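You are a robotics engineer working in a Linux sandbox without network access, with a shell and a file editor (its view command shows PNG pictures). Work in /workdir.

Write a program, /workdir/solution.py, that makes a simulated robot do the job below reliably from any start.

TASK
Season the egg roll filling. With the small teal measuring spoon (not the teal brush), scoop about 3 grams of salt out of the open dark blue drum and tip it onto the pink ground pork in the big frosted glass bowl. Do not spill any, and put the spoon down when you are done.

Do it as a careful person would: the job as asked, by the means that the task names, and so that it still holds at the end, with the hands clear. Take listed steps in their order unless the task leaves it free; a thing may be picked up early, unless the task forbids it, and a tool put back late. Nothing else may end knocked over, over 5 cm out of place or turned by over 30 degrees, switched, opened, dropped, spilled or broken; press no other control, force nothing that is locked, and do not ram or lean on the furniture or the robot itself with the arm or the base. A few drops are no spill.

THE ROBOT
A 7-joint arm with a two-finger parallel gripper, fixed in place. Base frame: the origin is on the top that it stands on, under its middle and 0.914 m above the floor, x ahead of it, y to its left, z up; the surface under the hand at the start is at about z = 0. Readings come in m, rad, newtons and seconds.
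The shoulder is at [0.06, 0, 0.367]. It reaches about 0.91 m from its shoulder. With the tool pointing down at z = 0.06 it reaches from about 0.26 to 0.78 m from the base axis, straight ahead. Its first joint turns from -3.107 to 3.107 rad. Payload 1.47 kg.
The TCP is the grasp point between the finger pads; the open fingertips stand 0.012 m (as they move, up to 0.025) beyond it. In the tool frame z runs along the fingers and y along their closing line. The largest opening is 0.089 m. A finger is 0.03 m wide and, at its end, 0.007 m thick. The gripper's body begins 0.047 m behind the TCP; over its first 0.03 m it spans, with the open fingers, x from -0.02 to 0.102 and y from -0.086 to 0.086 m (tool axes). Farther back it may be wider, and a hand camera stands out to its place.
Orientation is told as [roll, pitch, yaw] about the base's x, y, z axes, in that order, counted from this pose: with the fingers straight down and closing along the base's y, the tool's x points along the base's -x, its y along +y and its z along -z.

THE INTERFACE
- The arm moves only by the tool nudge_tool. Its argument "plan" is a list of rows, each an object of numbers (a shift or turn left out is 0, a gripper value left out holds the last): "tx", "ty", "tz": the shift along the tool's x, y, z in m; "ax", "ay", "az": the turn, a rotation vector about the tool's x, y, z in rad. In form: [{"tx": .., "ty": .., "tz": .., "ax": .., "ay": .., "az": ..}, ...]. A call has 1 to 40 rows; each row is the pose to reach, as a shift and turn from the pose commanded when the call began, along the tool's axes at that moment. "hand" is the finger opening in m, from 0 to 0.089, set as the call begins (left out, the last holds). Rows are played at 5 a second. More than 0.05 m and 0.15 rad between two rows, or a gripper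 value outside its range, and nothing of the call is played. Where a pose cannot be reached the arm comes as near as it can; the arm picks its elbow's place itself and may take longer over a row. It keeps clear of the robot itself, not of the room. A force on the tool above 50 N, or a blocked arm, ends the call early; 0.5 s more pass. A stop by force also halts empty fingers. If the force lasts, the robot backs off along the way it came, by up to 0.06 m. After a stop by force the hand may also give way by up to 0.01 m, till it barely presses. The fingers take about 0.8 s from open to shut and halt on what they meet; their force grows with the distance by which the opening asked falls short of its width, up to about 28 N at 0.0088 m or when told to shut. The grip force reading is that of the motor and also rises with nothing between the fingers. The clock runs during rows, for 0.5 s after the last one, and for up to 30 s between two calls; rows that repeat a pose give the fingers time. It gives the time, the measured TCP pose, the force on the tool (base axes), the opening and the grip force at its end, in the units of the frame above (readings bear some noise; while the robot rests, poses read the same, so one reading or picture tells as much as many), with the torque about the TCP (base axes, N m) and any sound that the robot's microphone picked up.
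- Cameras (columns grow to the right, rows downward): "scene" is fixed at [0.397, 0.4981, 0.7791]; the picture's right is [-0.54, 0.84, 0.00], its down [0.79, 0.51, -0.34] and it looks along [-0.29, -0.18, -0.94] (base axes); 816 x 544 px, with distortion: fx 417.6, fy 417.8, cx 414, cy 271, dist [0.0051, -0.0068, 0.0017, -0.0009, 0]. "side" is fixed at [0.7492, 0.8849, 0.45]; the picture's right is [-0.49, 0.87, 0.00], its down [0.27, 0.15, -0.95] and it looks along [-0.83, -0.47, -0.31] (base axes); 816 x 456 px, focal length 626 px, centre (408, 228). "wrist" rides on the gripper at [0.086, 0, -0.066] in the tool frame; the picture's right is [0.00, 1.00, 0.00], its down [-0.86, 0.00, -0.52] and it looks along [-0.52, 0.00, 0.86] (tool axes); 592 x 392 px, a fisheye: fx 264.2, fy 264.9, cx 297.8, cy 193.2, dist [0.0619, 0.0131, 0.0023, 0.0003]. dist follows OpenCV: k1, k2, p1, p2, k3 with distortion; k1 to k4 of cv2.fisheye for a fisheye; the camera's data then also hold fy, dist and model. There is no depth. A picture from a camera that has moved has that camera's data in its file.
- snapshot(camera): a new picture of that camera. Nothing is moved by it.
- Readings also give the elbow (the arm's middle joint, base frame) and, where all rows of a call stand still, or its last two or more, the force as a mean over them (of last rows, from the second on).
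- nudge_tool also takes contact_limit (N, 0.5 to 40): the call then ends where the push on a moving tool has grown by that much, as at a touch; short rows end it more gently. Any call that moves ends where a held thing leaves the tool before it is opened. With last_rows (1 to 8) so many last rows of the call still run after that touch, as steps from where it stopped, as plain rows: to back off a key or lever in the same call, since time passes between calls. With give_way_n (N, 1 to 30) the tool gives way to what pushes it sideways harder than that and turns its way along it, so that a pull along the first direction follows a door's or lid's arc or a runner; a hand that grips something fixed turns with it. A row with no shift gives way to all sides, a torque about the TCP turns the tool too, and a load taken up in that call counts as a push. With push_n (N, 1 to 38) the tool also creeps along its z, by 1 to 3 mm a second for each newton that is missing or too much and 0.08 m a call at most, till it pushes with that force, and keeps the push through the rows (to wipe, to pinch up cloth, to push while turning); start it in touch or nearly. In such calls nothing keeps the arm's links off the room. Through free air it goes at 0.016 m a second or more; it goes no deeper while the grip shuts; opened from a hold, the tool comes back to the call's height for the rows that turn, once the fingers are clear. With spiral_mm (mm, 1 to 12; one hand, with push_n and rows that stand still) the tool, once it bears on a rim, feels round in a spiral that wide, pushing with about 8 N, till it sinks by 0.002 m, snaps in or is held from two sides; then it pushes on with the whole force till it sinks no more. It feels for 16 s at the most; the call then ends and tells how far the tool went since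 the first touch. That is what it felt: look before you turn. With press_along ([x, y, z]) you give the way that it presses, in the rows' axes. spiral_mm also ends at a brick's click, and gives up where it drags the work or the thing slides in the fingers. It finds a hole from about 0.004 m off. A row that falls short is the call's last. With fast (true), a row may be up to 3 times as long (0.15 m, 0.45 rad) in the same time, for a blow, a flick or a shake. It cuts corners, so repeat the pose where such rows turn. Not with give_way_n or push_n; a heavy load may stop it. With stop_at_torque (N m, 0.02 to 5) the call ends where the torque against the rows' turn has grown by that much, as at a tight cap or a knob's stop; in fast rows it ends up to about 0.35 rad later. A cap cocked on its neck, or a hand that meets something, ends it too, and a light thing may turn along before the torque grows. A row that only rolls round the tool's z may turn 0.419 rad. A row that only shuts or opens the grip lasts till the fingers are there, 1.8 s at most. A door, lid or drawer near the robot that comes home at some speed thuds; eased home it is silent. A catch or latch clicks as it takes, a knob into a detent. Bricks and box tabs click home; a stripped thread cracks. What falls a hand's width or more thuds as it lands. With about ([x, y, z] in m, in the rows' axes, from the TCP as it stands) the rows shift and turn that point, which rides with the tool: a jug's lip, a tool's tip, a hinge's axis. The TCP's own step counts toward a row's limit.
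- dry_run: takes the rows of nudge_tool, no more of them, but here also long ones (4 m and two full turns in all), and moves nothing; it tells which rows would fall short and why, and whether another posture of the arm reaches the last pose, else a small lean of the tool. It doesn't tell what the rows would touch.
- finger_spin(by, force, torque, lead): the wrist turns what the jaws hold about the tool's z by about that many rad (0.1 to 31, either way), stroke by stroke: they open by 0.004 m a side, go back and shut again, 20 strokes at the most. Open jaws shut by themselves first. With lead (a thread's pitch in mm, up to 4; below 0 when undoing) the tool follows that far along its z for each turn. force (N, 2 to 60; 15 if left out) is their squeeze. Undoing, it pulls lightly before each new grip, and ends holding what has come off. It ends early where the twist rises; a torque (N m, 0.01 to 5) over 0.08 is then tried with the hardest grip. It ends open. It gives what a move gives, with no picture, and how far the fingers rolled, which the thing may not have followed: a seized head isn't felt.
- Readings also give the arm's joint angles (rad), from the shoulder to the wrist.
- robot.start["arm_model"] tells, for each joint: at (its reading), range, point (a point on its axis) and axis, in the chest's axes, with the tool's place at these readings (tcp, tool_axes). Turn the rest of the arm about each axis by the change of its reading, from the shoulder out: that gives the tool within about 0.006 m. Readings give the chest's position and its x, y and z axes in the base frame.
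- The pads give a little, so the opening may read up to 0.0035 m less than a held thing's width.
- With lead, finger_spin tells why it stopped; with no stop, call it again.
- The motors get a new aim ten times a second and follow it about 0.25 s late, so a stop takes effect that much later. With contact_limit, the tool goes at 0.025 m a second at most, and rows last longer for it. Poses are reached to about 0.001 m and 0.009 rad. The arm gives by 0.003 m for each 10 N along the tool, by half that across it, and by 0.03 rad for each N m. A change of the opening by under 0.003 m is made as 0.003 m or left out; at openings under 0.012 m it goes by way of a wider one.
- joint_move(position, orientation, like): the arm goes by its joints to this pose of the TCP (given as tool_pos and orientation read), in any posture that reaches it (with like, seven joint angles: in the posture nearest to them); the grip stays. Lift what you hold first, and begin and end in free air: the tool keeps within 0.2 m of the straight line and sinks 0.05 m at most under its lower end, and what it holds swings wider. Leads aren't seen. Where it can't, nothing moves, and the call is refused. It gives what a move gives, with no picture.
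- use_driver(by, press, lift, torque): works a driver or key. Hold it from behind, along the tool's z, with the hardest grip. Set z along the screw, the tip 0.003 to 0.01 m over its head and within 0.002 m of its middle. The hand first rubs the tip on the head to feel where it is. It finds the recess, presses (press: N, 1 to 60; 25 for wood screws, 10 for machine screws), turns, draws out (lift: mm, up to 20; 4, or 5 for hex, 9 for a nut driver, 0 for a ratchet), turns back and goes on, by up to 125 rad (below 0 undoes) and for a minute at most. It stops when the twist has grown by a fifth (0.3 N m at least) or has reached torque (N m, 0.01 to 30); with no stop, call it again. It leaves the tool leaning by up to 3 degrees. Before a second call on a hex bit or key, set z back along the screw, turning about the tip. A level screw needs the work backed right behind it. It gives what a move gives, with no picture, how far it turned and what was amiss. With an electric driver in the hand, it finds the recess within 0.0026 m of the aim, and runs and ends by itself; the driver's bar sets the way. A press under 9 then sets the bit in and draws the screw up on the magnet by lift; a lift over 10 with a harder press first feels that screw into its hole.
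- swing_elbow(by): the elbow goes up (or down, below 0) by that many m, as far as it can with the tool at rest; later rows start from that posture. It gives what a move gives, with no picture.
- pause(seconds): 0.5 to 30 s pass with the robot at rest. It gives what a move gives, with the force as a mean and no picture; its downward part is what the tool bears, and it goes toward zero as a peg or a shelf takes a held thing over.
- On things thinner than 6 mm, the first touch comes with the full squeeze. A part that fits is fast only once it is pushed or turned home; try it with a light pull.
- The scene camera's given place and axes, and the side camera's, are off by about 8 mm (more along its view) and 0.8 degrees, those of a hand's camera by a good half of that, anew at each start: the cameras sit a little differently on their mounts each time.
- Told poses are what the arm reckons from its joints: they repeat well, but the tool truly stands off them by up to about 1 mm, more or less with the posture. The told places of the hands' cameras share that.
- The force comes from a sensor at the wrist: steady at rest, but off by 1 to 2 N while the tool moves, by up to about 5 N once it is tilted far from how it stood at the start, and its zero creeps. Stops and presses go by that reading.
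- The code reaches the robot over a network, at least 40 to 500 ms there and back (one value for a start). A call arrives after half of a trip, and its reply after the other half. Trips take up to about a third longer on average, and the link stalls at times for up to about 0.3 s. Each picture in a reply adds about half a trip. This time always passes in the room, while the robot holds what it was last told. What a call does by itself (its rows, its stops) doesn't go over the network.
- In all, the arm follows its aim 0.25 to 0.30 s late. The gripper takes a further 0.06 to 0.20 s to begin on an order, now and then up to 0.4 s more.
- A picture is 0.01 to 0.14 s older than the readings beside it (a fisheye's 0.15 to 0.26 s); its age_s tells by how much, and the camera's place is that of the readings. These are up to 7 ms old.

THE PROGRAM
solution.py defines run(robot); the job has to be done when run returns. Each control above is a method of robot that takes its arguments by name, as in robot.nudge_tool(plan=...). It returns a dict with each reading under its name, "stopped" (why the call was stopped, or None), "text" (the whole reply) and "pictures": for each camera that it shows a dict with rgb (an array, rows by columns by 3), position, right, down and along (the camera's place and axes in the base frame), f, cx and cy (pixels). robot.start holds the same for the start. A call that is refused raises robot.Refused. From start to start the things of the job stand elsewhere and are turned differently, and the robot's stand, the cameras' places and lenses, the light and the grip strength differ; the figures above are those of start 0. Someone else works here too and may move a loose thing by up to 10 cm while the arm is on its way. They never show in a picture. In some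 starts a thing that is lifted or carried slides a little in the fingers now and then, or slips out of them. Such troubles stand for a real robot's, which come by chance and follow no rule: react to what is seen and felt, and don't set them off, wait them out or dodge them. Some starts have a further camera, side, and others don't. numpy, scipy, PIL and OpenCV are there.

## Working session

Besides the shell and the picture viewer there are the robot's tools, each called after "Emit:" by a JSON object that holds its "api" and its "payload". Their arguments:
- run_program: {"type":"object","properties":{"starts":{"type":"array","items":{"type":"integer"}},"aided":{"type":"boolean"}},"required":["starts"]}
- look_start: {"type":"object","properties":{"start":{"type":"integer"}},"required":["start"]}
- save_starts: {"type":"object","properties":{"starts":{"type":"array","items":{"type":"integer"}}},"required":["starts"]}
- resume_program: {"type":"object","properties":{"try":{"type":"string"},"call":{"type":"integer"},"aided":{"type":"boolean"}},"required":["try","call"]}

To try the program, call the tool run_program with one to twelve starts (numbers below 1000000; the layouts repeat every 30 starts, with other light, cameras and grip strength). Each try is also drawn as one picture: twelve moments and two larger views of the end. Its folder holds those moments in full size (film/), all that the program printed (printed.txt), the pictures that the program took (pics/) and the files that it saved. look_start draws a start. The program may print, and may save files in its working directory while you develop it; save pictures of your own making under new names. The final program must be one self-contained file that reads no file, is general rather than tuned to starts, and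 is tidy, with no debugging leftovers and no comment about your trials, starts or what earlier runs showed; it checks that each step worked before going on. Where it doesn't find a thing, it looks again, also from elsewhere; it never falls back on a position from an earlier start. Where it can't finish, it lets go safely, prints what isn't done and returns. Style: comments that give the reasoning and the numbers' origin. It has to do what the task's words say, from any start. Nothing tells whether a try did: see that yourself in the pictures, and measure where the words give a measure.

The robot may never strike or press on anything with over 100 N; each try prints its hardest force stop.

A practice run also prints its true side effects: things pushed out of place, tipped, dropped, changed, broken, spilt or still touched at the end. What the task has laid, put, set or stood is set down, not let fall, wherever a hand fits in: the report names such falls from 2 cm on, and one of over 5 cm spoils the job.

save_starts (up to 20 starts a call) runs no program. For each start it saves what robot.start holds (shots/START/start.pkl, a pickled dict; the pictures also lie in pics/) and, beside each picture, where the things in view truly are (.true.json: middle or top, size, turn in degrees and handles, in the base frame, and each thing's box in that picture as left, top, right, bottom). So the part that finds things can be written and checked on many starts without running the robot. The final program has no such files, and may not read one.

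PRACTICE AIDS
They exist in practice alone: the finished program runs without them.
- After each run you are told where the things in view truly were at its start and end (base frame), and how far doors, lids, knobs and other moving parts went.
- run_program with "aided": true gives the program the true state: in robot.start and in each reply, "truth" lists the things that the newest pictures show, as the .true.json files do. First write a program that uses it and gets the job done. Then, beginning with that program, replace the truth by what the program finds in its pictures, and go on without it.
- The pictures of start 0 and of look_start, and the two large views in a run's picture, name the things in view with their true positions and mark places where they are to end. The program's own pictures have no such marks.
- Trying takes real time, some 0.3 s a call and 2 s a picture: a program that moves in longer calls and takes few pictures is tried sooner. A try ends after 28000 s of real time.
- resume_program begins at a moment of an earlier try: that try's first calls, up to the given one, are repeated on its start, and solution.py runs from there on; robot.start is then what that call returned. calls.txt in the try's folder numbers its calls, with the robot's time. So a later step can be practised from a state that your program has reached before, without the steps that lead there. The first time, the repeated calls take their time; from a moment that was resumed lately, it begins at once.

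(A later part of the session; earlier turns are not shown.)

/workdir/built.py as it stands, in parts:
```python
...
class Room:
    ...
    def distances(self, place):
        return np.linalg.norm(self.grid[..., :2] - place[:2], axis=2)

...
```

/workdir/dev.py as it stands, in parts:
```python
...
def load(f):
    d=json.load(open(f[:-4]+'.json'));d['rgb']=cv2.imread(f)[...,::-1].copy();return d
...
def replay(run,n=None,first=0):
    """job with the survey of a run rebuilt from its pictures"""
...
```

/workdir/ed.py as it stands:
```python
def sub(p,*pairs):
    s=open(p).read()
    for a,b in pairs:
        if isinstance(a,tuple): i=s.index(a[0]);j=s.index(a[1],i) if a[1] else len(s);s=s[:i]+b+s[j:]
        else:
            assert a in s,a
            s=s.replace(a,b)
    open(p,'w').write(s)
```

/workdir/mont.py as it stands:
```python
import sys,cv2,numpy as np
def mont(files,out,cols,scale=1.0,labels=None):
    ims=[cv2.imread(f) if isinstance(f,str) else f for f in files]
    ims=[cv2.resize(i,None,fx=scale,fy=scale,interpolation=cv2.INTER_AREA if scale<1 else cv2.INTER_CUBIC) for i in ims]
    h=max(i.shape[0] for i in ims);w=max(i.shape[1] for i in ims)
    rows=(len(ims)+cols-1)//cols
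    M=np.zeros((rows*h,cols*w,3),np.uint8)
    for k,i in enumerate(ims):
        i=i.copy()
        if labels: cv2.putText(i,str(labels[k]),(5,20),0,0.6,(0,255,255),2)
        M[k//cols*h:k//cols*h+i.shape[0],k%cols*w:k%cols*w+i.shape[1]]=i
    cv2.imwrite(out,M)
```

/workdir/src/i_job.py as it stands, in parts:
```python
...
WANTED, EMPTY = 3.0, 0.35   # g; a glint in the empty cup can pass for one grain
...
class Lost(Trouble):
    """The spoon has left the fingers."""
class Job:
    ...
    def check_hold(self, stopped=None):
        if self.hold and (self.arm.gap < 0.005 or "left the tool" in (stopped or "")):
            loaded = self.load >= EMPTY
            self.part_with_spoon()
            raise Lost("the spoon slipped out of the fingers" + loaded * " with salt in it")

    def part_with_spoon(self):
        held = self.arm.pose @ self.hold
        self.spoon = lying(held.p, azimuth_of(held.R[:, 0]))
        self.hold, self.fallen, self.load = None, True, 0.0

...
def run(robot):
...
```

Emit:
{"api": "run_program", "payload": {"starts": [148,149,150,151,152,153,154,155,156,157,158,159]}}

```text
start 148: the program ran to its end; ended at 272 s after 130 calls; force stops 0; side effects: none; picture: runs/049_start148/film.png
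truly, at the start (base frame, m): teal measuring spoon middle [0.299, 0.36, 0.003], turned -159.0 degrees; salt drum middle [0.474, 0.177, 0.064], turned -45.0 degrees; frosted glass bowl middle [0.457, 0.499, 0.078], turned -45.0 degrees; teal pastry brush middle [0.162, 0.391, 0.062], turned 64.0 degrees; cutting board middle [0.503, 0.535, 0.008], turned -36.0 degrees; egg roll middle [0.323, 0.059, 0.018], turned 42.0 degrees; brush cup middle [0.155, 0.375, 0.038], turned -45.0 degrees; egg roll middle [0.355, 0.027, 0.018], turned 45.0 degrees; garlic powder jar middle [0.742, 0.41, 0.056], turned -30.0 degrees; carrot piece middle [0.31, 0.573, 0.023], turned -25.0 degrees; egg roll wrapper middle [0.177, 0.19, 0.005], its own corners [[0.049, 0.201, 0.003], [0.163, 0.065, 0.005], [0.301, 0.179, 0.005], [0.186, 0.315, 0.004]], 100% lying open; egg roll wrapper middle [0.179, 0.187, 0.002], its own corners [[0.051, 0.182, 0.002], [0.181, 0.061, 0.001], [0.303, 0.191, 0.002], [0.173, 0.312, 0.002]], 100% lying open; egg roll wrapper middle [0.175, 0.185, 0.004], its own corners [[0.048, 0.176, 0.004], [0.182, 0.059, 0.004], [0.3, 0.193, 0.004], [0.165, 0.31, 0.004]], 100% lying open; egg roll wrapper middle [0.174, 0.19, 0.003], its own corners [[0.046, 0.197, 0.002], [0.165, 0.064, 0.002], [0.298, 0.183, 0.003], [0.179, 0.316, 0.002]], 100% lying open; egg roll wrapper middle [0.175, 0.188, 0.001], its own corners [[0.047, 0.19, 0.001], [0.171, 0.061, 0.001], [0.3, 0.185, 0.001], [0.176, 0.313, 0.001]], 100% lying open; egg roll middle [0.387, -0.005, 0.018], turned 48.0 degrees
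truly, at the end (base frame, m): teal measuring spoon middle [0.479, 0.283, 0.003], turned -10.0 degrees; salt drum middle [0.474, 0.177, 0.064], turned -45.0 degrees; frosted glass bowl middle [0.457, 0.499, 0.078], turned -45.0 degrees
62 surve ; 88 begin ; 96 begin 0.10 sw [0.09,3.14,0.0,0.0]; 116 pick True; 122 begin 0.48 tr [0.41,0.26]; 135 put_d ; 140 find_ [0.414, 0.255]; 150 begin 0.22 sw [0.09,0.0,0.79,0.0]; 169 pick True; w4.0=0.22; 190 begin 0.36 sw [2.09,0.96]; w4.0=2.55; w4.2=3.14; 227 begin 0.31 tr ; w4.2=0.00; 244 turn_ True; 250 begin -0.07 tr [0.43,0.29]; 263 put_d ; 268 find_ [0.431, 0.293]; [271 nudge_tool z0.363 None arm can: row 9 (row 9: the arm is stretched; short by 0.022 m and 0.0 rad)
joint] About 3.1 g of salt are on the pork, and the spoon is put down.

start 149: the program ran to its end; ended at 337 s after 141 calls; force stops 0; side effects: none; picture: runs/049_start149/film.png
truly, at the start (base frame, m): teal measuring spoon middle [0.079, 0.26, 0.003], turned -137.0 degrees; salt drum middle [0.509, 0.142, 0.064], turned -45.0 degrees; frosted glass bowl middle [0.492, 0.464, 0.078], turned -45.0 degrees; teal pastry brush middle [0.198, 0.356, 0.062], turned 64.0 degrees; cornstarch lid middle [0.001, 0.348, 0.148], turned -45.0 degrees; brush cup middle [0.191, 0.339, 0.038], turned -45.0 degrees; cornstarch canister middle [0.001, 0.348, 0.076], turned -45.0 degrees; egg roll wrapper middle [0.212, 0.155, 0.005], its own corners [[0.085, 0.166, 0.003], [0.199, 0.029, 0.005], [0.336, 0.143, 0.005], [0.222, 0.28, 0.004]], 100% lying open; carrot piece middle [0.317, 0.528, 0.02], turned 55.0 degrees; oyster sauce cap middle [-0.125, 0.478, 0.29], turned 67.0 degrees; egg roll wrapper middle [0.209, 0.155, 0.003], its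 own corners [[0.081, 0.161, 0.002], [0.2, 0.029, 0.002], [0.334, 0.148, 0.003], [0.214, 0.28, 0.002]], 100% lying open; egg roll wrapper middle [0.211, 0.15, 0.004], its own corners [[0.084, 0.14, 0.004], [0.217, 0.024, 0.004], [0.335, 0.158, 0.004], [0.201, 0.275, 0.004]], 100% lying open; big fluted bowl middle [0.151, 0.571, 0.054], turned -45.0 degrees; egg roll wrapper middle [0.214, 0.152, 0.002], its own corners [[0.086, 0.147, 0.002], [0.216, 0.025, 0.001], [0.339, 0.155, 0.002], [0.209, 0.277, 0.002]], 100% lying open; carrot piece middle [0.345, 0.537, 0.023], turned -25.0 degrees
truly, at the end (base frame, m): teal measuring spoon middle [0.38, 0.238, 0.003], turned -101.0 degrees; salt drum middle [0.509, 0.142, 0.064], turned -45.0 degrees; frosted glass bowl middle [0.492, 0.464, 0.078], turned -45.0 degrees; teal pastry brush middle [0.198, 0.356, 0.062], turned 64.0 degrees; egg roll middle [0.358, 0.024, 0.018], turned 42.0 degrees; egg roll wrapper middle [0.212, 0.155, 0.005], its own corners [[0.085, 0.166, 0.003], [0.199, 0.029, 0.005], [0.336, 0.143, 0.005], [0.222, 0.28, 0.004]], 100% lying open; egg roll wrapper middle [0.211, 0.15, 0.004], its own corners [[0.084, 0.14, 0.004], [0.217, 0.024, 0.004], [0.335, 0.158, 0.004], [0.201, 0.275, 0.004]], 100% lying open; egg roll wrapper middle [0.214, 0.152, 0.002], its own corners [[0.086, 0.147, 0.002], [0.216, 0.025, 0.001], [0.339, 0.155, 0.002], [0.209, 0.277, 0.002]], 100% lying open; egg roll wrapper middle [0.209, 0.155, 0.003], its own corners [[0.081, 0.161, 0.002], [0.2, 0.029, 0.002], [0.334, 0.148, 0.003], [0.214, 0.28, 0.002]], 100% lying open; brush cup middle [0.191, 0.339, 0.038], turned -45.0 degrees; egg roll middle [0.39, -0.008, 0.018], turned 45.0 degrees
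truly, parts that move: kitchen scale tare button slides from 0 (shut) to 2 (open) mm: -0 at the start, -0 to -0 on the way, -0 at the end
68 surve ; 94 begin ; 94 begin ; 94 begin ; 103 begin -0.21 sw [0.0,2.62,0.35,-0.24]; 124 pick True; 124 begin ; 134 begin -0.17 tr [0.36,0.29]; 147 put_d ; 153 find_ [0.355, 0.295]; 153 begin ; 164 begin 0.13 sw [0.0,0.0,-0.61,0.0]; 184 pick True; 194 begin 0.36 tr [0.63,0.11]; 207 put_d ; 212 find_ [0.63, 0.118]; [215 nudge_tool z0.359 None arm can: row 9 (row 9: the arm is stretched; short by 0.026 m and 0.0 rad)
joint] 222 begin 0.43 sw [0.09,0.0,0.79,0.0]; 242 pick True; w4.0=0.00; 251 begin 0.36 tr [2.09,0.96]; w4.0=1.50; w4.7=2.90; 289 begin 0.31 tr ; 290 check 4; w4.9=0.00; 307 turn_ True; 315 begin 0.01 sw [0.39,0.3]; 329 put_d ; 334 find_ [0.391, 0.288]; About 2.9 g of salt are on the pork, and the spoon is put down.

start 150: the program ran to its end; ended at 272 s after 113 calls; force stops 0; side effects: none; picture: runs/049_start150/film.png
truly, at the start (base frame, m): teal measuring spoon middle [0.027, 0.458, 0.003], turned 39.0 degrees; salt drum middle [0.26, 0.46, 0.064], turned 0.0 degrees; frosted glass bowl middle [0.02, 0.676, 0.078], turned 0.0 degrees; egg roll middle [0.372, 0.27, 0.018], turned 96.0 degrees; egg roll middle [0.327, 0.27, 0.018], turned 93.0 degrees; steel tray middle [0.33, 0.27, 0.009], turned 0.0 degrees; egg roll middle [0.282, 0.27, 0.018], turned 90.0 degrees; egg roll middle [0.237, 0.27, 0.018], turned 87.0 degrees; egg middle [0.502, 0.527, 0.025], turned -11.0 degrees; egg middle [0.561, 0.529, 0.025], turned -43.0 degrees; kitchen scale middle [0.67, 0.3, 0.009], turned 0.0 degrees; white plate middle [0.535, 0.568, 0.012], turned 0.0 degrees; kitchen scale tare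 button middle [0.725, 0.214, 0.019], slid to -0.0 (shut 0.0, open 0.002)
truly, at the end (base frame, m): teal measuring spoon middle [0.174, 0.51, 0.003], turned -120.0 degrees; salt drum middle [0.26, 0.46, 0.064], turned 0.0 degrees; frosted glass bowl middle [0.02, 0.676, 0.078], turned 0.0 degrees; teal pastry brush middle [-0.112, 0.391, 0.062], turned 109.0 degrees; egg roll middle [0.237, 0.27, 0.018], turned 87.0 degrees
truly, parts that move: kitchen scale tare button slides from 0 (shut) to 2 (open) mm: -0 at the start, -0 to -0 on the way, -0 at the end
69 surve ; 94 begin ; 103 begin 0.17 sw [0.0,0.0,0.0,0.0]; 124 pick True; 143 begin 0.47 tr [0.32,0.57]; 157 put_d ; 162 find_ [0.324, 0.568]; 169 begin 0.42 sw [0.09,0.0,0.79,0.0]; 190 pick True; w4.0=0.06; 199 begin 0.37 tr [2.88,0.96]; w4.0=3.02; 221 begin 0.31 tr ; 223 follo 5; w4.0=0.03; 240 turn_ True; 250 begin 0.13 sw [0.2,0.55]; 264 put_d ; 269 find_ [0.199, 0.55]; About 3.0 g of salt are on the pork, and the spoon is put down.

start 151: the program ran to its end; ended at 404 s after 155 calls; force stops 0; side effects: none; picture: runs/049_start151/film.png
truly, at the start (base frame, m): teal measuring spoon middle [-0.002, 0.443, 0.003], turned -112.0 degrees; salt drum middle [0.26, 0.46, 0.064], turned 0.0 degrees; frosted glass bowl middle [0.02, 0.676, 0.078], turned 0.0 degrees; oyster sauce cap middle [-0.426, 0.25, 0.29], turned 112.0 degrees; cornstarch lid middle [-0.245, 0.247, 0.148], turned 0.0 degrees; big fluted bowl middle [-0.297, 0.511, 0.054], turned 0.0 degrees; teal pastry brush middle [-0.112, 0.391, 0.062], turned 109.0 degrees; oyster sauce bottle middle [-0.426, 0.25, 0.147], turned 112.0 degrees; cornstarch canister middle [-0.245, 0.247, 0.076], turned 0.0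 degrees; brush cup middle [-0.105, 0.375, 0.038], turned 0.0 degrees; carrot piece middle [-0.149, 0.597, 0.02], turned 100.0 degrees; onion piece middle [-0.072, 0.668, 0.022], turned 30.0 degrees; frying pan middle [-0.673, 0.514, 0.115], turned 133.0 degrees; salt drum lid middle [-0.37, 0.76, 0.005], turned 0.0 degrees; portable gas stove middle [-0.648, 0.444, 0.044], turned 0.0 degrees
truly, at the end (base frame, m): teal measuring spoon middle [0.106, 0.495, 0.003], turned -140.0 degrees; salt drum middle [0.26, 0.46, 0.064], turned 0.0 degrees; frosted glass bowl middle [0.02, 0.676, 0.078], turned 0.0 degrees; teal pastry brush middle [-0.112, 0.391, 0.062], turned 109.0 degrees; brush cup middle [-0.105, 0.375, 0.038], turned 0.0 degrees; cornstarch lid middle [-0.245, 0.247, 0.148], turned 0.0 degrees; egg roll wrapper middle [0.041, 0.26, 0.005], its own corners [[-0.057, 0.177, 0.003], [0.12, 0.161, 0.005], [0.136, 0.339, 0.005], [-0.041, 0.355, 0.004]], 100% lying open; egg roll wrapper middle [0.038, 0.258, 0.003], its own corners [[-0.056, 0.172, 0.002], [0.121, 0.162, 0.002], [0.132, 0.34, 0.003], [-0.046, 0.35, 0.002]], 100% lying open; egg roll wrapper middle [0.043, 0.255, 0.004], its own corners [[-0.04, 0.158, 0.004], [0.137, 0.17, 0.004], [0.126, 0.348, 0.004], [-0.052, 0.336, 0.004]], 100% lying open; egg roll wrapper middle [0.044, 0.259, 0.002], its own corners [[-0.043, 0.165, 0.002], [0.135, 0.171, 0.001], [0.13, 0.349, 0.002], [-0.048, 0.343, 0.002]], 100% lying open
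156 surve ; 188 begin ; 196 begin 0.30 sw [0.07,3.14,0.0,0.0]; 217 pick True; 223 begin 0.66 tr [0.17,0.45]; 236 put_d ; 242 find_ [0.173, 0.455]; 252 begin 0.42 sw [0.09,0.0,0.79,0.0]; 273 pick True; w4.0=0.22; 280 begin 0.29 tr [0.0,0.96]; w4.0=1.64; w4.6=2.15; w4.8=2.34; w5.3=2.46; w6.1=3.18; 362 begin 0.33 tr ; w6.1=0.05; 378 turn_ True; 382 begin -0.10 tr [0.15,0.53]; 396 put_d ; 401 find_ [0.145, 0.526]; About 3.2 g of salt are on the pork, and the spoon is put down.

start 152: the program ran to its end; ended at 369 s after 131 calls; force stops 0; side effects: none; picture: runs/049_start152/film.png
truly, at the start (base frame, m): teal measuring spoon middle [0.019, 0.431, 0.003], turned 125.0 degrees; salt drum middle [0.26, 0.46, 0.064], turned 0.0 degrees; frosted glass bowl middle [0.02, 0.676, 0.078], turned 0.0 degrees; big fluted bowl middle [-0.297, 0.511, 0.054], turned 0.0 degrees; cornstarch lid middle [-0.245, 0.247, 0.148], turned 0.0 degrees; teal pastry brush middle [-0.112, 0.391, 0.062], turned 109.0 degrees; oyster sauce cap middle [-0.426, 0.25, 0.29], turned 112.0 degrees; carrot piece middle [-0.149, 0.597, 0.02], turned 100.0 degrees; brush cup middle [-0.105, 0.375, 0.038], turned 0.0 degrees; carrot piece middle [-0.136, 0.624, 0.023], turned 20.0 degrees; cornstarch canister middle [-0.245, 0.247, 0.076], turned 0.0 degrees; garlic powder lid middle [-0.24, 0.665, 0.008], turned 0.0 degrees; oyster sauce bottle middle [-0.426, 0.25, 0.147], turned 112.0 degrees; onion piece middle [-0.072, 0.668, 0.022], turned 30.0 degrees; salt drum lid middle [-0.37, 0.76, 0.005], turned 0.0 degrees
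truly, at the end (base frame, m): teal measuring spoon middle [0.016, 0.485, 0.003], turned -30.0 degrees; salt drum middle [0.26, 0.46, 0.064], turned 0.0 degrees; frosted glass bowl middle [0.02, 0.676, 0.078], turned 0.0 degrees; teal pastry brush middle [-0.112, 0.391, 0.062], turned 109.0 degrees; brush cup middle [-0.105, 0.375, 0.038], turned 0.0 degrees; cornstarch lid middle [-0.245, 0.247, 0.148], turned 0.0 degrees; egg roll wrapper middle [0.041, 0.26, 0.005], its own corners [[-0.057, 0.177, 0.003], [0.12, 0.161, 0.005], [0.136, 0.339, 0.005], [-0.041, 0.355, 0.004]], 100% lying open; egg roll wrapper middle [0.043, 0.255, 0.004], its own corners [[-0.04, 0.158, 0.004], [0.137, 0.17, 0.004], [0.126, 0.348, 0.004], [-0.052, 0.336, 0.004]], 100% lying open; egg roll wrapper middle [0.044, 0.259, 0.002], its own corners [[-0.043, 0.165, 0.002], [0.135, 0.171, 0.001], [0.13, 0.349, 0.002], [-0.048, 0.343, 0.002]], 100% lying open
143 surve ; 173 begin ; 181 begin 0.38 sw [0.05,0.0,-0.35,0.0]; 206 pick True; 226 begin 0.36 tr [0.32,0.62]; 241 put_d ; 248 find_ [0.317, 0.618]; [251 nudge_tool z0.338 None arm can: row 8 (row 8: the arm is stretched; short by 0.022 m and 0.0 rad)
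joint] 258 begin 0.43 sw [0.09,0.0,0.79,0.0]; 282 pick True; w4.0=0.22; 292 begin 0.37 tr [2.88,0.96]; w4.0=2.79; 318 begin 0.30 tr ; w4.2=0.02; 338 turn_ True; 344 begin -0.07 tr [-0.02,0.51]; 354 touch -2; 360 put_d ; 366 find_ [-0.025, 0.508]; About 2.8 g of salt are on the pork, and the spoon is put down.

start 153: the program ran to its end; ended at 309 s after 130 calls; force stops 0; side effects: none; picture: runs/049_start153/film.png
truly, at the start (base frame, m): teal measuring spoon middle [0.263, 0.403, 0.003], turned -151.0 degrees; salt drum middle [0.438, 0.212, 0.064], turned -45.0 degrees; frosted glass bowl middle [0.421, 0.535, 0.078], turned -45.0 degrees; egg roll middle [0.383, -0.001, 0.018], turned 51.0 degrees; egg roll middle [0.351, 0.031, 0.018], turned 48.0 degrees; egg roll middle [0.32, 0.063, 0.018], turned 45.0 degrees; steel tray middle [0.354, 0.028, 0.009], turned -45.0 degrees; egg roll middle [0.288, 0.094, 0.018], turned 42.0 degrees; egg middle [0.656, 0.089, 0.025], turned -56.0 degrees; egg middle [0.7, 0.048, 0.025], turned -88.0 degrees; white plate middle [0.709, 0.094, 0.012], turned -45.0 degrees; kitchen scale middle [0.615, -0.191, 0.009], turned -45.0 degrees
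truly, at the end (base frame, m): teal measuring spoon middle [0.496, 0.294, 0.003], turned -40.0 degrees; salt drum middle [0.438, 0.212, 0.064], turned -45.0 degrees; frosted glass bowl middle [0.421, 0.535, 0.078], turned -45.0 degrees; garlic powder jar middle [0.707, 0.446, 0.056], turned -30.0 degrees; egg middle [0.656, 0.089, 0.025], turned -56.0 degrees
69 surve ; 94 begin ; 103 begin 0.29 sw [0.05,3.14,-0.61,0.0]; [123 nudge_tool z0.113 stopped in row 8: the held thing left the tool; th ] Mishap: the spoon slipped out of the fingers.
131 find_ [0.275, 0.394]; 132 begin ; 143 begin 0.08 sw [0.05,0.0,0.0,0.17]; 165 pick True; 173 begin 0.46 tr [0.22,0.43]; Mishap: the spoon slipped out of the fingers.
191 find_ [0.221, 0.438]; 201 begin 0.27 sw [0.09,0.0,0.93,0.0]; 223 pick True; w4.0=0.36; 238 begin 0.03 tr [1.57,0.96]; 255 check 7; w4.0=2.66; 261 begin 0.31 tr ; w4.2=0.00; 280 turn_ True; 286 begin -0.05 tr [0.46,0.32]; 300 put_d ; 306 find_ [0.458, 0.326]; About 2.7 g of salt are on the pork, and the spoon is put down.

start 154: the program crashed; ended at 738 s after 298 calls; force stops 0; side effects: none; picture: runs/049_start154/film.png
truly, at the start (base frame, m): teal measuring spoon middle [0.32, 0.285, 0.003], turned -20.0 degrees; salt drum middle [0.474, 0.177, 0.064], turned -45.0 degrees; frosted glass bowl middle [0.457, 0.499, 0.078], turned -45.0 degrees; cornstarch lid middle [-0.034, 0.383, 0.148], turned -45.0 degrees; teal pastry brush middle [0.162, 0.391, 0.062], turned 64.0 degrees; brush cup middle [0.155, 0.375, 0.038], turned -45.0 degrees; cornstarch canister middle [-0.034, 0.383, 0.076], turned -45.0 degrees; oyster sauce cap middle [-0.16, 0.513, 0.29], turned 67.0 degrees; egg roll wrapper middle [0.177, 0.19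, 0.005], its own corners [[0.049, 0.201, 0.003], [0.163, 0.065, 0.005], [0.301, 0.179, 0.005], [0.186, 0.315, 0.004]], 100% lying open; big fluted bowl middle [0.116, 0.607, 0.054], turned -45.0 degrees; egg roll wrapper middle [0.174, 0.19, 0.003], its own corners [[0.046, 0.197, 0.002], [0.165, 0.064, 0.002], [0.298, 0.183, 0.003], [0.179, 0.316, 0.002]], 100% lying open; oyster sauce bottle middle [-0.16, 0.513, 0.147], turned 67.0 degrees; egg roll wrapper middle [0.175, 0.185, 0.004], its own corners [[0.048, 0.176, 0.004], [0.182, 0.059, 0.004], [0.3, 0.193, 0.004], [0.165, 0.31, 0.004]], 100% lying open; egg roll wrapper middle [0.179, 0.187, 0.002], its own corners [[0.051, 0.182, 0.002], [0.181, 0.061, 0.001], [0.303, 0.191, 0.002], [0.173, 0.312, 0.002]], 100% lying open; carrot piece middle [0.31, 0.573, 0.023], turned -25.0 degrees
truly, at the end (base frame, m): teal measuring spoon middle [0.578, 0.125, 0.003], turned -88.0 degrees; salt drum middle [0.474, 0.177, 0.064], turned -45.0 degrees; frosted glass bowl middle [0.457, 0.499, 0.078], turned -45.0 degrees; egg middle [0.692, 0.054, 0.025], turned -56.0 degrees; egg middle [0.735, 0.013, 0.025], turned -88.0 degrees; white plate middle [0.745, 0.059, 0.012], turned -45.0 degrees; egg roll middle [0.419, -0.036, 0.018], turned 51.0 degrees; egg roll middle [0.387, -0.005, 0.018], turned 48.0 degrees; steel tray middle [0.389, -0.007, 0.009], turned -45.0 degrees; egg roll middle [0.355, 0.027, 0.018], turned 45.0 degrees; egg roll middle [0.323, 0.059, 0.018], turned 42.0 degrees; kitchen scale middle [0.651, -0.226, 0.009], turned -45.0 degrees; garlic powder jar middle [0.742, 0.41, 0.056], turned -30.0 degrees; kitchen scale tare button middle [0.629, -0.326, 0.019], slid to -0.0 (shut 0.0, open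 0.002); egg roll wrapper middle [0.179, 0.187, 0.002], its own corners [[0.051, 0.182, 0.002], [0.181, 0.061, 0.001], [0.303, 0.191, 0.002], [0.173, 0.312, 0.002]], 100% lying open; egg roll wrapper middle [0.177, 0.19, 0.005], its own corners [[0.049, 0.201, 0.003], [0.163, 0.065, 0.005], [0.301, 0.179, 0.005], [0.186, 0.315, 0.004]], 100% lying open
truly, parts that move: gas can cover turns from 0 (shut) to 100 (open) degrees: -0 at the start, -0 to -0 on the way, -0 at the end; kitchen scale tare button slides from 0 (shut) to 2 (open) mm: -0 at the start, -0 to -0 on the way, -0 at the end
rue; 427 begin 0.36 tr [2.09,0.96]; 444 check 9; w7.3=0.32; 460 check 5; w9.9=0.53; 475 check 9; w12.6=2.39; 491 check 8; w12.8=2.28; 496 begin 0.31 tr ; 512 check 7; w13.3=0.24; 512 turn_ True; 518 begin 0.74 tr [0.6,0.17]; 532 put_d ; 538 find_ [0.596, 0.169]; 546 begin 0.43 sw [0.09,0.0,0.79,0.0]; 568 pick True; w13.3=0.31; 569 renew True; 575 begin 0.36 tr [2.09,0.96]; w13.3=1.27; 608 check 11; w14.1=1.98; w14.5=3.67; 629 begin 0.31 tr ; 645 check 5; w14.1=0.28; 645 turn_ True; 652 begin 0.36 tr [2.09,0.96]; 668 check 7; w14.1=0.30; 684 check 8; w15.8=0.32; 690 begin 0.78 tr [0.58,0.18]; 704 put_d ; 709 find_ [0.576, 0.178]; 718 begin 0.43 sw [0.09,0.0,0.79,0.0]; [738 nudge_tool z0.078 stopped in row 5: the held thing left the tool; th ] Traceback (most recent call last):
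  File "<frozen runpy>", line 203, in _run_module_as_main
  File "<frozen runpy>", line 88, in _run_code
  File "solution.py", line 1705, in run
    def run(robot): _run(Spy(robot))
                    ~~~~^^^^^^^^^^^^
  File "solution.py", line 1666, in run
    if job.season():
       ~~~~~~~~~~^^
  File "solution.py", line 1648, in season
    self.work()
    ~~~~~~~~~^^
  File "solution.py", line 1616, in work
    self.measure_out()
    ~~~~~~~~~~~~~~~~^^
  File "solution.py", line 1579, in measure_out
    if self.renew_grasp() or stroke is None:
       ~~~~~~~~~~~~~~~~^^
  File "solution.py", line 1677, in g
    try: r=f(self,*a,**k)
           ~^^^^^^^^^^^^^
  File "solution.py", line 1461, in renew_grasp
    self.take_spoon()
    ~~~~~~~~~~~~~~~^^
  File "solution.py", line 1422, in take_spoon
    if self.pick(plan):
       ~~~~~~~~~^^^^^^
  File "solution.py", line 1677, in g
    try: r=f(self,*a,**k)
           ~^^^^^^^^^^^^^
  File "solution.py", line 1344, in pick
    self.back_out()
    ~~~~~~~~~~~~~^^
  File "solution.py", line 1143, in back_out
    self.go([self.arm.pose.shifted(0.02 * UP), self.way_out], step=0.015)
    ~~~~~~~^^^^^^^^^^^^^^^^^^^^^^^^^^^^^^^^^^^^^^^^^^^^^^^^^^^^^^^^^^^^^^
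  File "solution.py", line 1123, in go
    self.check_hold(stopped)
    ~~~~~~~~~~~~~~~^^^^^^^^^
  File "solution.py", line 1133, in check_hold
    raise Lost("the spoon slipped out of the fingers" + loaded * " with salt in it")
                                                        ~~~~~~~^~~~~~~~~~~~~~~~~~~~
TypeError: can't multiply sequence by non-int of type 'numpy.bool'

start 155: the program ran to its end; ended at 279 s after 115 calls; force stops 0; side effects: none; picture: runs/049_start155/film.png
truly, at the start (base frame, m): teal measuring spoon middle [0.002, 0.496, 0.003], turned -24.0 degrees; salt drum middle [0.26, 0.46, 0.064], turned 0.0 degrees; frosted glass bowl middle [0.02, 0.676, 0.078], turned 0.0 degrees; egg roll middle [0.372, 0.27, 0.018], turned 96.0 degrees; egg roll middle [0.327, 0.27, 0.018], turned 93.0 degrees; egg roll middle [0.282, 0.27, 0.018], turned 90.0 degrees; steel tray middle [0.33, 0.27, 0.009], turned 0.0 degrees; egg roll middle [0.237, 0.27, 0.018], turned 87.0 degrees; egg middle [0.502, 0.527, 0.025], turned -11.0 degrees; egg middle [0.561, 0.529, 0.025], turned -43.0 degrees; white plate middle [0.535, 0.568, 0.012], turned 0.0 degrees
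truly, at the end (base frame, m): teal measuring spoon middle [0.169, 0.517, 0.003], turned -120.0 degrees; salt drum middle [0.26, 0.46, 0.064], turned 0.0 degrees; frosted glass bowl middle [0.02, 0.676, 0.078], turned 0.0 degrees; teal pastry brush middle [-0.112, 0.391, 0.062], turned 109.0 degrees
68 surve ; 94 begin ; 100 begin -0.03 sw [0.09,3.14,-0.61,0.0]; 121 pick True; 127 begin 0.65 tr [-0.02,0.47]; 140 put_d ; 146 find_ [-0.025, 0.475]; 156 begin 0.25 sw [0.09,0.0,0.79,0.0]; 178 pick True; w4.0=0.09; 188 begin 0.36 tr [2.88,0.96]; w4.0=2.26; w4.2=3.00; 228 begin 0.31 tr ; w4.4=0.01; 246 turn_ True; 257 begin 0.13 sw [0.2,0.56]; 270 put_d ; 276 find_ [0.194, 0.559]; About 3.0 g of salt are on the pork, and the spoon is put down.

start 156: the program ran to its end; ended at 502 s after 191 calls; force stops 0; side effects: none; picture: runs/049_start156/film.png
truly, at the start (base frame, m): teal measuring spoon middle [0.39, 0.327, 0.003], turned -33.0 degrees; salt drum middle [0.474, 0.177, 0.064], turned -45.0 degrees; frosted glass bowl middle [0.457, 0.499, 0.078], turned -45.0 degrees; egg roll middle [0.323, 0.059, 0.018], turned 42.0 degrees; egg roll middle [0.355, 0.027, 0.018], turned 45.0 degrees; egg roll middle [0.387, -0.005, 0.018], turned 48.0 degrees; steel tray middle [0.389, -0.007, 0.009], turned -45.0 degrees; egg roll wrapper middle [0.177, 0.19, 0.005], its own corners [[0.049, 0.201, 0.003], [0.163, 0.065, 0.005], [0.301, 0.179, 0.005], [0.186, 0.315, 0.004]], 100% lying open; egg roll wrapper middle [0.179, 0.187, 0.002], its own corners [[0.051, 0.182, 0.002], [0.181, 0.061, 0.001], [0.303, 0.191, 0.002], [0.173, 0.312, 0.002]], 100% lying open; egg roll wrapper middle [0.175, 0.185, 0.004], its own corners [[0.048,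 0.176, 0.004], [0.182, 0.059, 0.004], [0.3, 0.193, 0.004], [0.165, 0.31, 0.004]], 100% lying open; egg roll wrapper middle [0.174, 0.19, 0.003], its own corners [[0.046, 0.197, 0.002], [0.165, 0.064, 0.002], [0.298, 0.183, 0.003], [0.179, 0.316, 0.002]], 100% lying open; egg roll middle [0.419, -0.036, 0.018], turned 51.0 degrees; teal pastry brush middle [0.162, 0.391, 0.062], turned 64.0 degrees; brush cup middle [0.155, 0.375, 0.038], turned -45.0 degrees
truly, at the end (base frame, m): teal measuring spoon middle [0.318, 0.335, 0.003], turned -70.0 degrees; salt drum middle [0.474, 0.177, 0.064], turned -45.0 degrees; frosted glass bowl middle [0.457, 0.499, 0.078], turned -45.0 degrees; teal pastry brush middle [0.162, 0.391, 0.062], turned 64.0 degrees; brush cup middle [0.155, 0.375, 0.038], turned -45.0 degrees; egg roll wrapper middle [0.177, 0.19, 0.005], its own corners [[0.049, 0.201, 0.003], [0.163, 0.065, 0.005], [0.301, 0.179, 0.005], [0.186, 0.315, 0.004]], 100% lying open; egg roll wrapper middle [0.175, 0.185, 0.004], its own corners [[0.048, 0.176, 0.004], [0.182, 0.059, 0.004], [0.3, 0.193, 0.004], [0.165, 0.31, 0.004]], 100% lying open; egg roll wrapper middle [0.174, 0.19, 0.003], its own corners [[0.046, 0.197, 0.002], [0.165, 0.064, 0.002], [0.298, 0.183, 0.003], [0.179, 0.316, 0.002]], 100% lying open; egg roll wrapper middle [0.179, 0.187, 0.002], its own corners [[0.051, 0.182, 0.002], [0.181, 0.061, 0.001], [0.303, 0.191, 0.002], [0.173, 0.312, 0.002]], 100% lying open
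73 surve ; 98 begin ; 98 begin ; 114 begin 0.08 sw [0.32,0.29]; 128 touch -2; 134 slide ; [136 nudge_tool z0.033 stopped in row 1: the arm was blocked (arm near th ] 136 find_spoon_again!; Mishap: the arm was stopped: stopped in row 1: the arm was blocked (arm near the robot's body); the commanded pose is now the measured one.
219 surve ; 242 begin ; 250 begin 0.43 sw [0.05,0.0,0.0,0.0]; 273 pick True; 288 begin 0.62 tr [0.44,0.26]; 302 put_d ; 309 find_ [0.434, 0.261]; 324 begin 0.16 sw [0.09,0.0,0.66,0.0]; 348 pick True; w4.0=0.23; 361 begin 0.25 tr [1.83,0.96]; 363 check 4; w4.0=2.20; w4.2=2.52; w4.4=2.54; w4.9=2.51; w5.7=2.79; 453 begin 0.25 tr ; w6.8=0.06; 473 turn_ True; 478 begin 0.00 tr [0.3,0.38]; 493 put_d ; 499 find_ [0.301, 0.382]; About 2.8 g of salt are on the pork, and the spoon is put down.

start 157: the program crashed; ended at 406 s after 169 calls; force stops 0; side effects: none; picture: runs/049_start157/film.png
truly, at the start (base frame, m): teal measuring spoon middle [0.086, 0.462, 0.003], turned 125.0 degrees; salt drum middle [0.26, 0.46, 0.064], turned 0.0 degrees; frosted glass bowl middle [0.02, 0.676, 0.078], turned 0.0 degrees; egg roll middle [0.237, 0.27, 0.018], turned 87.0 degrees; egg roll middle [0.282, 0.27, 0.018], turned 90.0 degrees; egg roll middle [0.327, 0.27, 0.018], turned 93.0 degrees; egg roll middle [0.372, 0.27, 0.018], turned 96.0 degrees; steel tray middle [0.33, 0.27, 0.009], turned 0.0 degrees; egg roll wrapper middle [0.041, 0.26, 0.005], its own corners [[-0.057, 0.177, 0.003], [0.12, 0.161, 0.005], [0.136, 0.339, 0.005], [-0.041, 0.355, 0.004]], 100% lying open; egg roll wrapper middle [0.043, 0.255, 0.004], its own corners [[-0.04, 0.158, 0.004], [0.137, 0.17, 0.004], [0.126, 0.348, 0.004], [-0.052, 0.336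, 0.004]], 100% lying open; egg roll wrapper middle [0.044, 0.259, 0.002], its own corners [[-0.043, 0.165, 0.002], [0.135, 0.171, 0.001], [0.13, 0.349, 0.002], [-0.048, 0.343, 0.002]], 100% lying open; egg roll wrapper middle [0.038, 0.258, 0.003], its own corners [[-0.056, 0.172, 0.002], [0.121, 0.162, 0.002], [0.132, 0.34, 0.003], [-0.046, 0.35, 0.002]], 100% lying open
truly, at the end (base frame, m): teal measuring spoon middle [0.403, 0.479, 0.003], turned -70.0 degrees; salt drum middle [0.26, 0.46, 0.064], turned 0.0 degrees; frosted glass bowl middle [0.02, 0.676, 0.078], turned 0.0 degrees; egg middle [0.502, 0.527, 0.025], turned -11.0 degrees; egg middle [0.561, 0.529, 0.025], turned -43.0 degrees; white plate middle [0.535, 0.568, 0.012], turned 0.0 degrees; egg roll middle [0.372, 0.27, 0.018], turned 96.0 degrees; egg roll middle [0.327, 0.27, 0.018], turned 93.0 degrees; steel tray middle [0.33, 0.27, 0.009], turned 0.0 degrees; egg roll middle [0.282, 0.27, 0.018], turned 90.0 degrees; egg roll middle [0.237, 0.27, 0.018], turned 87.0 degrees; garlic powder jar middle [0.285, 0.815, 0.056], turned 15.0 degrees; egg roll wrapper middle [0.044, 0.259, 0.002], its own corners [[-0.043, 0.165, 0.002], [0.135, 0.171, 0.001], [0.13, 0.349, 0.002], [-0.048, 0.343, 0.002]], 100% lying open; egg roll wrapper middle [0.041, 0.26, 0.005], its own corners [[-0.057, 0.177, 0.003], [0.12, 0.161, 0.005], [0.136, 0.339, 0.005], [-0.041, 0.355, 0.004]], 100% lying open; egg roll wrapper middle [0.043, 0.255, 0.004], its own corners [[-0.04, 0.158, 0.004], [0.137, 0.17, 0.004], [0.126, 0.348, 0.004], [-0.052, 0.336, 0.004]], 100% lying open; egg roll wrapper middle [0.041, 0.257, 0.001], its own corners [[-0.051, 0.168, 0.001], [0.128, 0.164, 0.001], [0.132, 0.343, 0.001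], [-0.047, 0.346, 0.001]], 100% lying open
truly, parts that move: kitchen scale tare button slides from 0 (shut) to 2 (open) mm: -0 at the start, -0 to -0 on the way, -0 at the end
69 surve ; 95 begin ; 104 begin 0.27 sw [0.05,3.14,0.7,0.0]; 127 pick True; 149 begin 0.16 tr [0.32,0.0]; 163 put_d ; 169 find_ [0.321, 0.005]; 187 begin 0.21 sw [0.08,0.0,0.79,0.0]; 210 pick True; w4.0=0.02; 220 begin 0.31 tr [0.0,0.96]; w4.0=1.44; 254 check 8; w4.7=1.80; w5.2=2.28; w5.4=2.34; 301 check 5; w5.9=1.94; 317 check 7; w6.9=2.16; 321 begin 0.16 tr ; 336 check 6; w8.0=0.00; 336 turn_ True; 355 begin 0.62 sw [0.36,0.55]; 364 touch 4; 369 put_d ; 375 find_ [0.362, 0.547]; 384 begin 0.43 sw [0.09,0.0,0.79,0.0]; [406 nudge_tool z0.119 stopped in row 8: the held thing left the tool; th ] Traceback (most recent call last):
  File "<frozen runpy>", line 203, in _run_module_as_main
  File "<frozen runpy>", line 88, in _run_code
  File "solution.py", line 1705, in run
    def run(robot): _run(Spy(robot))
                    ~~~~^^^^^^^^^^^^
  File "solution.py", line 1666, in run
    if job.season():
       ~~~~~~~~~~^^
  File "solution.py", line 1648, in season
    self.work()
    ~~~~~~~~~^^
  File "solution.py", line 1616, in work
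    self.measure_out()
    ~~~~~~~~~~~~~~~~^^
  File "solution.py", line 1579, in measure_out
    if self.renew_grasp() or stroke is None:
       ~~~~~~~~~~~~~~~~^^
  File "solution.py", line 1677, in g
    try: r=f(self,*a,**k)
           ~^^^^^^^^^^^^^
  File "solution.py", line 1461, in renew_grasp
    self.take_spoon()
    ~~~~~~~~~~~~~~~^^
  File "solution.py", line 1422, in take_spoon
    if self.pick(plan):
       ~~~~~~~~~^^^^^^
  File "solution.py", line 1677, in g
    try: r=f(self,*a,**k)
           ~^^^^^^^^^^^^^
  File "solution.py", line 1344, in pick
    self.back_out()
    ~~~~~~~~~~~~~^^
  File "solution.py", line 1143, in back_out
    self.go([self.arm.pose.shifted(0.02 * UP), self.way_out], step=0.015)
    ~~~~~~~^^^^^^^^^^^^^^^^^^^^^^^^^^^^^^^^^^^^^^^^^^^^^^^^^^^^^^^^^^^^^^
  File "solution.py", line 1123, in go
    self.check_hold(stopped)
    ~~~~~~~~~~~~~~~^^^^^^^^^
  File "solution.py", line 1133, in check_hold
    raise Lost("the spoon slipped out of the fingers" + loaded * " with salt in it")
                                                        ~~~~~~~^~~~~~~~~~~~~~~~~~~~
TypeError: can't multiply sequence by non-int of type 'numpy.bool'

start 158: the program ran to its end; ended at 273 s after 124 calls; force stops 0; side effects: none; picture: runs/049_start158/film.png
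truly, at the start (base frame, m): teal measuring spoon middle [0.068, 0.462, 0.003], turned -141.0 degrees; salt drum middle [0.26, 0.46, 0.064], turned 0.0 degrees; frosted glass bowl middle [0.02, 0.676, 0.078], turned 0.0 degrees; egg roll middle [0.237, 0.27, 0.018], turned 87.0 degrees; egg roll middle [0.282, 0.27, 0.018], turned 90.0 degrees; egg roll middle [0.327, 0.27, 0.018], turned 93.0 degrees; egg roll middle [0.372, 0.27, 0.018], turned 96.0 degrees; steel tray middle [0.33, 0.27, 0.009], turned 0.0 degrees; egg roll wrapper middle [0.043, 0.255, 0.004], its own corners [[-0.04, 0.158, 0.004], [0.137, 0.17, 0.004], [0.126, 0.348, 0.004], [-0.052, 0.336, 0.004]], 100% lying open; egg roll wrapper middle [0.041, 0.26, 0.005], its own corners [[-0.057, 0.177, 0.003], [0.12, 0.161, 0.005], [0.136, 0.339, 0.005], [-0.041, 0.355, 0.004]], 100% lying open; egg roll wrapper middle [0.044, 0.259, 0.002], its own corners [[-0.043, 0.165, 0.002], [0.135, 0.171, 0.001], [0.13, 0.349, 0.002], [-0.048, 0.343, 0.002]], 100% lying open; egg roll wrapper middle [0.038, 0.258, 0.003], its own corners [[-0.056, 0.172, 0.002], [0.121, 0.162, 0.002], [0.132, 0.34, 0.003], [-0.046, 0.35, 0.002]], 100% lying open
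truly, at the end (base frame, m): teal measuring spoon middle [0.113, 0.502, 0.003], turned -140.0 degrees; salt drum middle [0.26, 0.46, 0.064], turned 0.0 degrees; frosted glass bowl middle [0.02, 0.676, 0.078], turned 0.0 degrees; teal pastry brush middle [-0.112, 0.391, 0.062], turned 109.0 degrees; brush cup middle [-0.105, 0.375, 0.038], turned 0.0 degrees; cornstarch lid middle [-0.245, 0.247, 0.148], turned 0.0 degrees; egg roll wrapper middle [0.041, 0.26, 0.005], its own corners [[-0.057, 0.177, 0.003], [0.12, 0.161, 0.005], [0.136, 0.339, 0.005], [-0.041, 0.355, 0.004]], 100% lying open; egg roll wrapper middle [0.038, 0.258, 0.003], its own corners [[-0.056, 0.172, 0.002], [0.121, 0.162, 0.002], [0.132, 0.34, 0.003], [-0.046, 0.35, 0.002]], 100% lying open; egg roll wrapper middle [0.043, 0.255, 0.004], its own corners [[-0.04, 0.158, 0.004], [0.137, 0.17, 0.004], [0.126, 0.348, 0.004], [-0.052, 0.336, 0.004]], 100% lying open; egg roll wrapper middle [0.044, 0.259, 0.002], its own corners [[-0.043, 0.165, 0.002], [0.135, 0.171, 0.001], [0.13, 0.349, 0.002], [-0.048, 0.343, 0.002]], 100% lying open
83 surve ; 113 begin ; 119 begin 0.24 sw [0.09,0.0,0.35,0.0]; 139 pick True; 145 begin 0.63 tr [0.16,0.49]; 158 put_d ; 163 find_ [0.16, 0.494]; 170 begin 0.25 sw [0.09,0.0,0.79,0.0]; 189 pick True; w4.0=0.25; 197 begin 0.30 tr [0.0,0.96]; w4.0=2.47; w4.2=3.21; 232 begin 0.33 tr ; w4.2=0.04; 248 turn_ True; 251 begin -0.03 tr [0.15,0.53]; 265 put_d ; 270 find_ [0.153, 0.532]; About 3.2 g of salt are on the pork, and the spoon is put down.

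start 159: the program ran to its end; ended at 342 s after 144 calls; force stops 0; side effects: none; picture: runs/049_start159/film.png
truly, at the start (base frame, m): teal measuring spoon middle [0.072, 0.42, 0.003], turned -136.0 degrees; salt drum middle [0.26, 0.46, 0.064], turned 0.0 degrees; frosted glass bowl middle [0.02, 0.676, 0.078], turned 0.0 degrees; egg roll middle [0.327, 0.27, 0.018], turned 93.0 degrees; egg roll middle [0.282, 0.27, 0.018], turned 90.0 degrees; egg roll middle [0.372, 0.27, 0.018], turned 96.0 degrees; egg roll middle [0.237, 0.27, 0.018], turned 87.0 degrees; steel tray middle [0.33, 0.27, 0.009], turned 0.0 degrees; egg middle [0.502, 0.527, 0.025], turned -11.0 degrees; egg middle [0.561, 0.529, 0.025], turned -43.0 degrees; egg roll wrapper middle [0.041, 0.26, 0.005], its own corners [[-0.057, 0.177, 0.003], [0.12, 0.161, 0.005], [0.136, 0.339, 0.005], [-0.041, 0.355, 0.004]], 100% lying open; egg roll wrapper middle [0.043, 0.255, 0.004], its own corners [[-0.04, 0.158, 0.004], [0.137, 0.17, 0.004], [0.126, 0.348, 0.004], [-0.052, 0.336, 0.004]], 100% lying open; egg roll wrapper middle [0.044, 0.259, 0.002], its own corners [[-0.043, 0.165, 0.002], [0.135, 0.171, 0.001], [0.13, 0.349, 0.002], [-0.048, 0.343, 0.002]], 100% lying open; egg roll wrapper middle [0.038, 0.258, 0.003], its own corners [[-0.056, 0.172, 0.002], [0.121, 0.162, 0.002], [0.132, 0.34, 0.003], [-0.046, 0.35, 0.002]], 100% lying open; white plate middle [0.535, 0.568, 0.012], turned 0.0 degrees
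truly, at the end (base frame, m): teal measuring spoon middle [0.135, 0.472, 0.003], turned -140.0 degrees; salt drum middle [0.26, 0.46, 0.064], turned 0.0 degrees; frosted glass bowl middle [0.02, 0.676, 0.078], turned 0.0 degrees; teal pastry brush middle [-0.112, 0.391, 0.062], turned 109.0 degrees; brush cup middle [-0.105, 0.375, 0.038], turned 0.0 degrees; egg roll wrapper middle [0.041, 0.26, 0.005], its own corners [[-0.057, 0.177, 0.003], [0.12, 0.161, 0.005], [0.136, 0.339, 0.005], [-0.041, 0.355, 0.004]], 100% lying open; egg roll middle [0.237, 0.27, 0.018], turned 87.0 degrees
60 surve ; 89 begin ; 96 begin 0.38 sw [0.05,3.14,-0.35,0.0]; 115 pick True; 123 begin 0.65 tr [0.16,0.48]; 136 put_d ; 140 find_ [0.159, 0.476]; 150 begin 0.29 sw [0.09,0.0,0.79,0.0]; 169 pick True; w4.0=0.25; 177 begin 0.28 tr [0.0,0.96]; w4.0=0.35; w5.6=0.35; w7.6=0.63; w9.7=1.01; w10.6=1.17; w11.8=1.98; w12.2=1.92; w12.9=2.79; 303 begin 0.33 tr ; w13.1=0.20; 318 turn_ True; 322 begin -0.18 tr [0.18,0.5]; 334 put_d ; 339 find_ [0.175, 0.503]; About 2.8 g of salt are on the pork, and the spoon is put down.
```

```bash
cd /workdir && python - <<'E'
from ed import sub
sub('src/i_job.py',
('''            loaded = self.load >= EMPTY
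            self.part_with_spoon()
            raise Lost("the spoon slipped out of the fingers" + loaded * " with salt in it")
''','''            contents = " with salt in it" if self.load >= EMPTY else ""
            self.part_with_spoon()
            raise Lost("the spoon slipped out of the fingers" + contents)
'''))
E
head -c 1200 runs/049_start154/printed.txt; echo; cat > t1.py <<'E'
from dev import *
from multiprocessing import Pool
def one(run):
    j=replay(run,4);r=j.room;h=r.heights[(r.distances(j.drum)<0.03)&(r.heights>0)]
    pts=np.vstack(r.clouds);z=pts[np.hypot(*(pts[:,:2]-j.drum[:2]).T)<.028,2];z=z[z>.04]
    per=[np.median(c[(np.hypot(*(c[:,:2]-j.drum[:2]).T)<.028)&(c[:,2]>.04),2]) if ((np.hypot(*(c[:,:2]-j.drum[:2]).T)<.028)&(c[:,2]>.04)).sum()>30 else 0 for c in r.clouds]
    return f"{run[5:]} salt {j.salt:.4f} map {np.percentile(h,(10,90)).round(3)} pts {np.percentile(z,(25,50,75)).round(4)} {np.round(np.array(per)*1000).astype(int)}"
with Pool(2) as p:
    for s in p.map(one,[f'runs/049_start{s}' for s in (148,149,150,153,154,155,156,157,158,159)]): print(s)
E
python t1.py
```

```text
129 surve ; 158 begin ; 165 begin 0.43 sw [0.05,0.0,0.0,0.0]; 186 pick True; 194 begin 0.58 tr [0.29,0.34]; 208 put_d ; 214 find_ [0.287, 0.335]; 225 begin 0.22 sw [0.09,0.0,0.79,0.0]; 246 pick True; w4.0=0.16; 273 begin 0.31 sw [5.5,0.96]; 275 check 7; 290 check 8; w4.0=1.74; w4.5=1.88; 321 check 6; w5.2=2.03; 335 check 12; w6.2=2.25; 339 begin 0.32 tr ; 354 check 5; w7.3=0.00; 354 turn_ True; 369 begin 0.62 sw [0.59,0.17]; 383 put_d ; 388 find_ [0.586, 0.162]; 397 begin 0.43 sw [0.09,0.0,0.79,0.0]; 418 pick True; w7.3=0.32; 419 renew True; 427 begin 0.36 tr [2.09,0.96]; 444 check 9; w7.3=0.32; 460 check 5; w9.9=0.53; 475 check 9; w12.6=2.39; 491 check 8; w12.8=2.28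; 496 begin 0.31 tr ; 512 check 7; w13.3=0.24; 512 turn_ True; 518 begin 0.74 tr [0.6,0.17]; 532 put_d ; 538 find_ [0.596, 0.169]; 546 begin 0.43 sw [0.09,0.0,0.79,0.0]; 568 pick True; w13.3=0.31; 569 renew True; 575 begin 0.36 tr [2.09,0.96]; w13.3=1.27; 608 check 11; w14.1=1.98; w14.5=3.67; 629 begin 0.31 tr ; 645 check 5; w14.1=0.28; 645 turn_ True; 652 begin 0.36 tr [2.09,0.96]; 668 check 7; w14.1=0.30; 684 check 8; w15.8=0.32; 690 begin 0.78 tr [0.58,0.18]; 704 put_d ; 709 find_ [0.576, 0.178]; 718 begin 0.43 sw [0multiprocessing.pool.RemoteTraceback: 
"""
Traceback (most recent call last):
  File "/workdir/t1.py", line 4, in one
    j=replay(run,4);r=j.room;h=r.heights[(r.distances(j.drum)<0.03)&(r.heights>0)]
  File "/workdir/dev.py", line 41, in replay
    job.spoon=find_spoon([v for st in job.stations[:3] for v in st]);job.find_things();job.salt=job.room.salt_level(job.drum);job.room.take_out(job.spoon);job.settle();return job
                                                                                                                                                           ~~~~~~~~~~^^
  File "/workdir/built.py", line 1272, in settle
    self.room.settle(self.bowl, self.drum, self.spoon)
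    ~~~~~~~~~~~~~~~~^^^^^^^^^^^^^^^^^^^^^^^^^^^^^^^^^^
  File "/workdir/built.py", line 770, in settle
    heights[(self.distances(place) < radius) & (heights > top)] = top
             ~~~~~~~~~~~~~~^^^^^^^
  File "/workdir/built.py", line 707, in distances
    return np.linalg.norm(self.grid[..., :2] - place[:2], axis=2)
                                               ~~~~~^^^^
TypeError: 'NoneType' object is not subscriptable
"""

The above exception was the direct cause of the following exception:

Traceback (most recent call last):
  File "/workdir/t1.py", line 9, in <module>
    for s in p.map(one,[f'runs/049_start{s}' for s in (148,149,150,153,154,155,156,157,158,159)]): print(s)
             ~~~~~^^^^^^^^^^^^^^^^^^^^^^^^^^^^^^^^^^^^^^^^^^^^^^^^^^^^^^^^^^^^^^^^^^^^^^^^^^^^^^^
TypeError: 'NoneType' object is not subscriptable
```

```bash
cd /workdir && cat > t1.py <<'E'
from dev import *
ims=[];L=[]
for run,sel in (('154',slice(-24,-3)),('159',slice(-13,-3))):
    fs=sorted(glob.glob(f'runs/049_start{run}/pics/*_wrist.png'))[sel]
    for f in fs:
        d=json.load(open(f[:-4]+'.json'))
        if d['position'][2]>.27: ims.append(cv2.resize(cv2.imread(f)[70:230,217:377],(240,240),interpolation=cv2.INTER_CUBIC));L.append(run+':'+f[-13:-10])
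mont(ims,'v/a.png',7,1,L)
E
python t1.py
```

```text
(no output)
```

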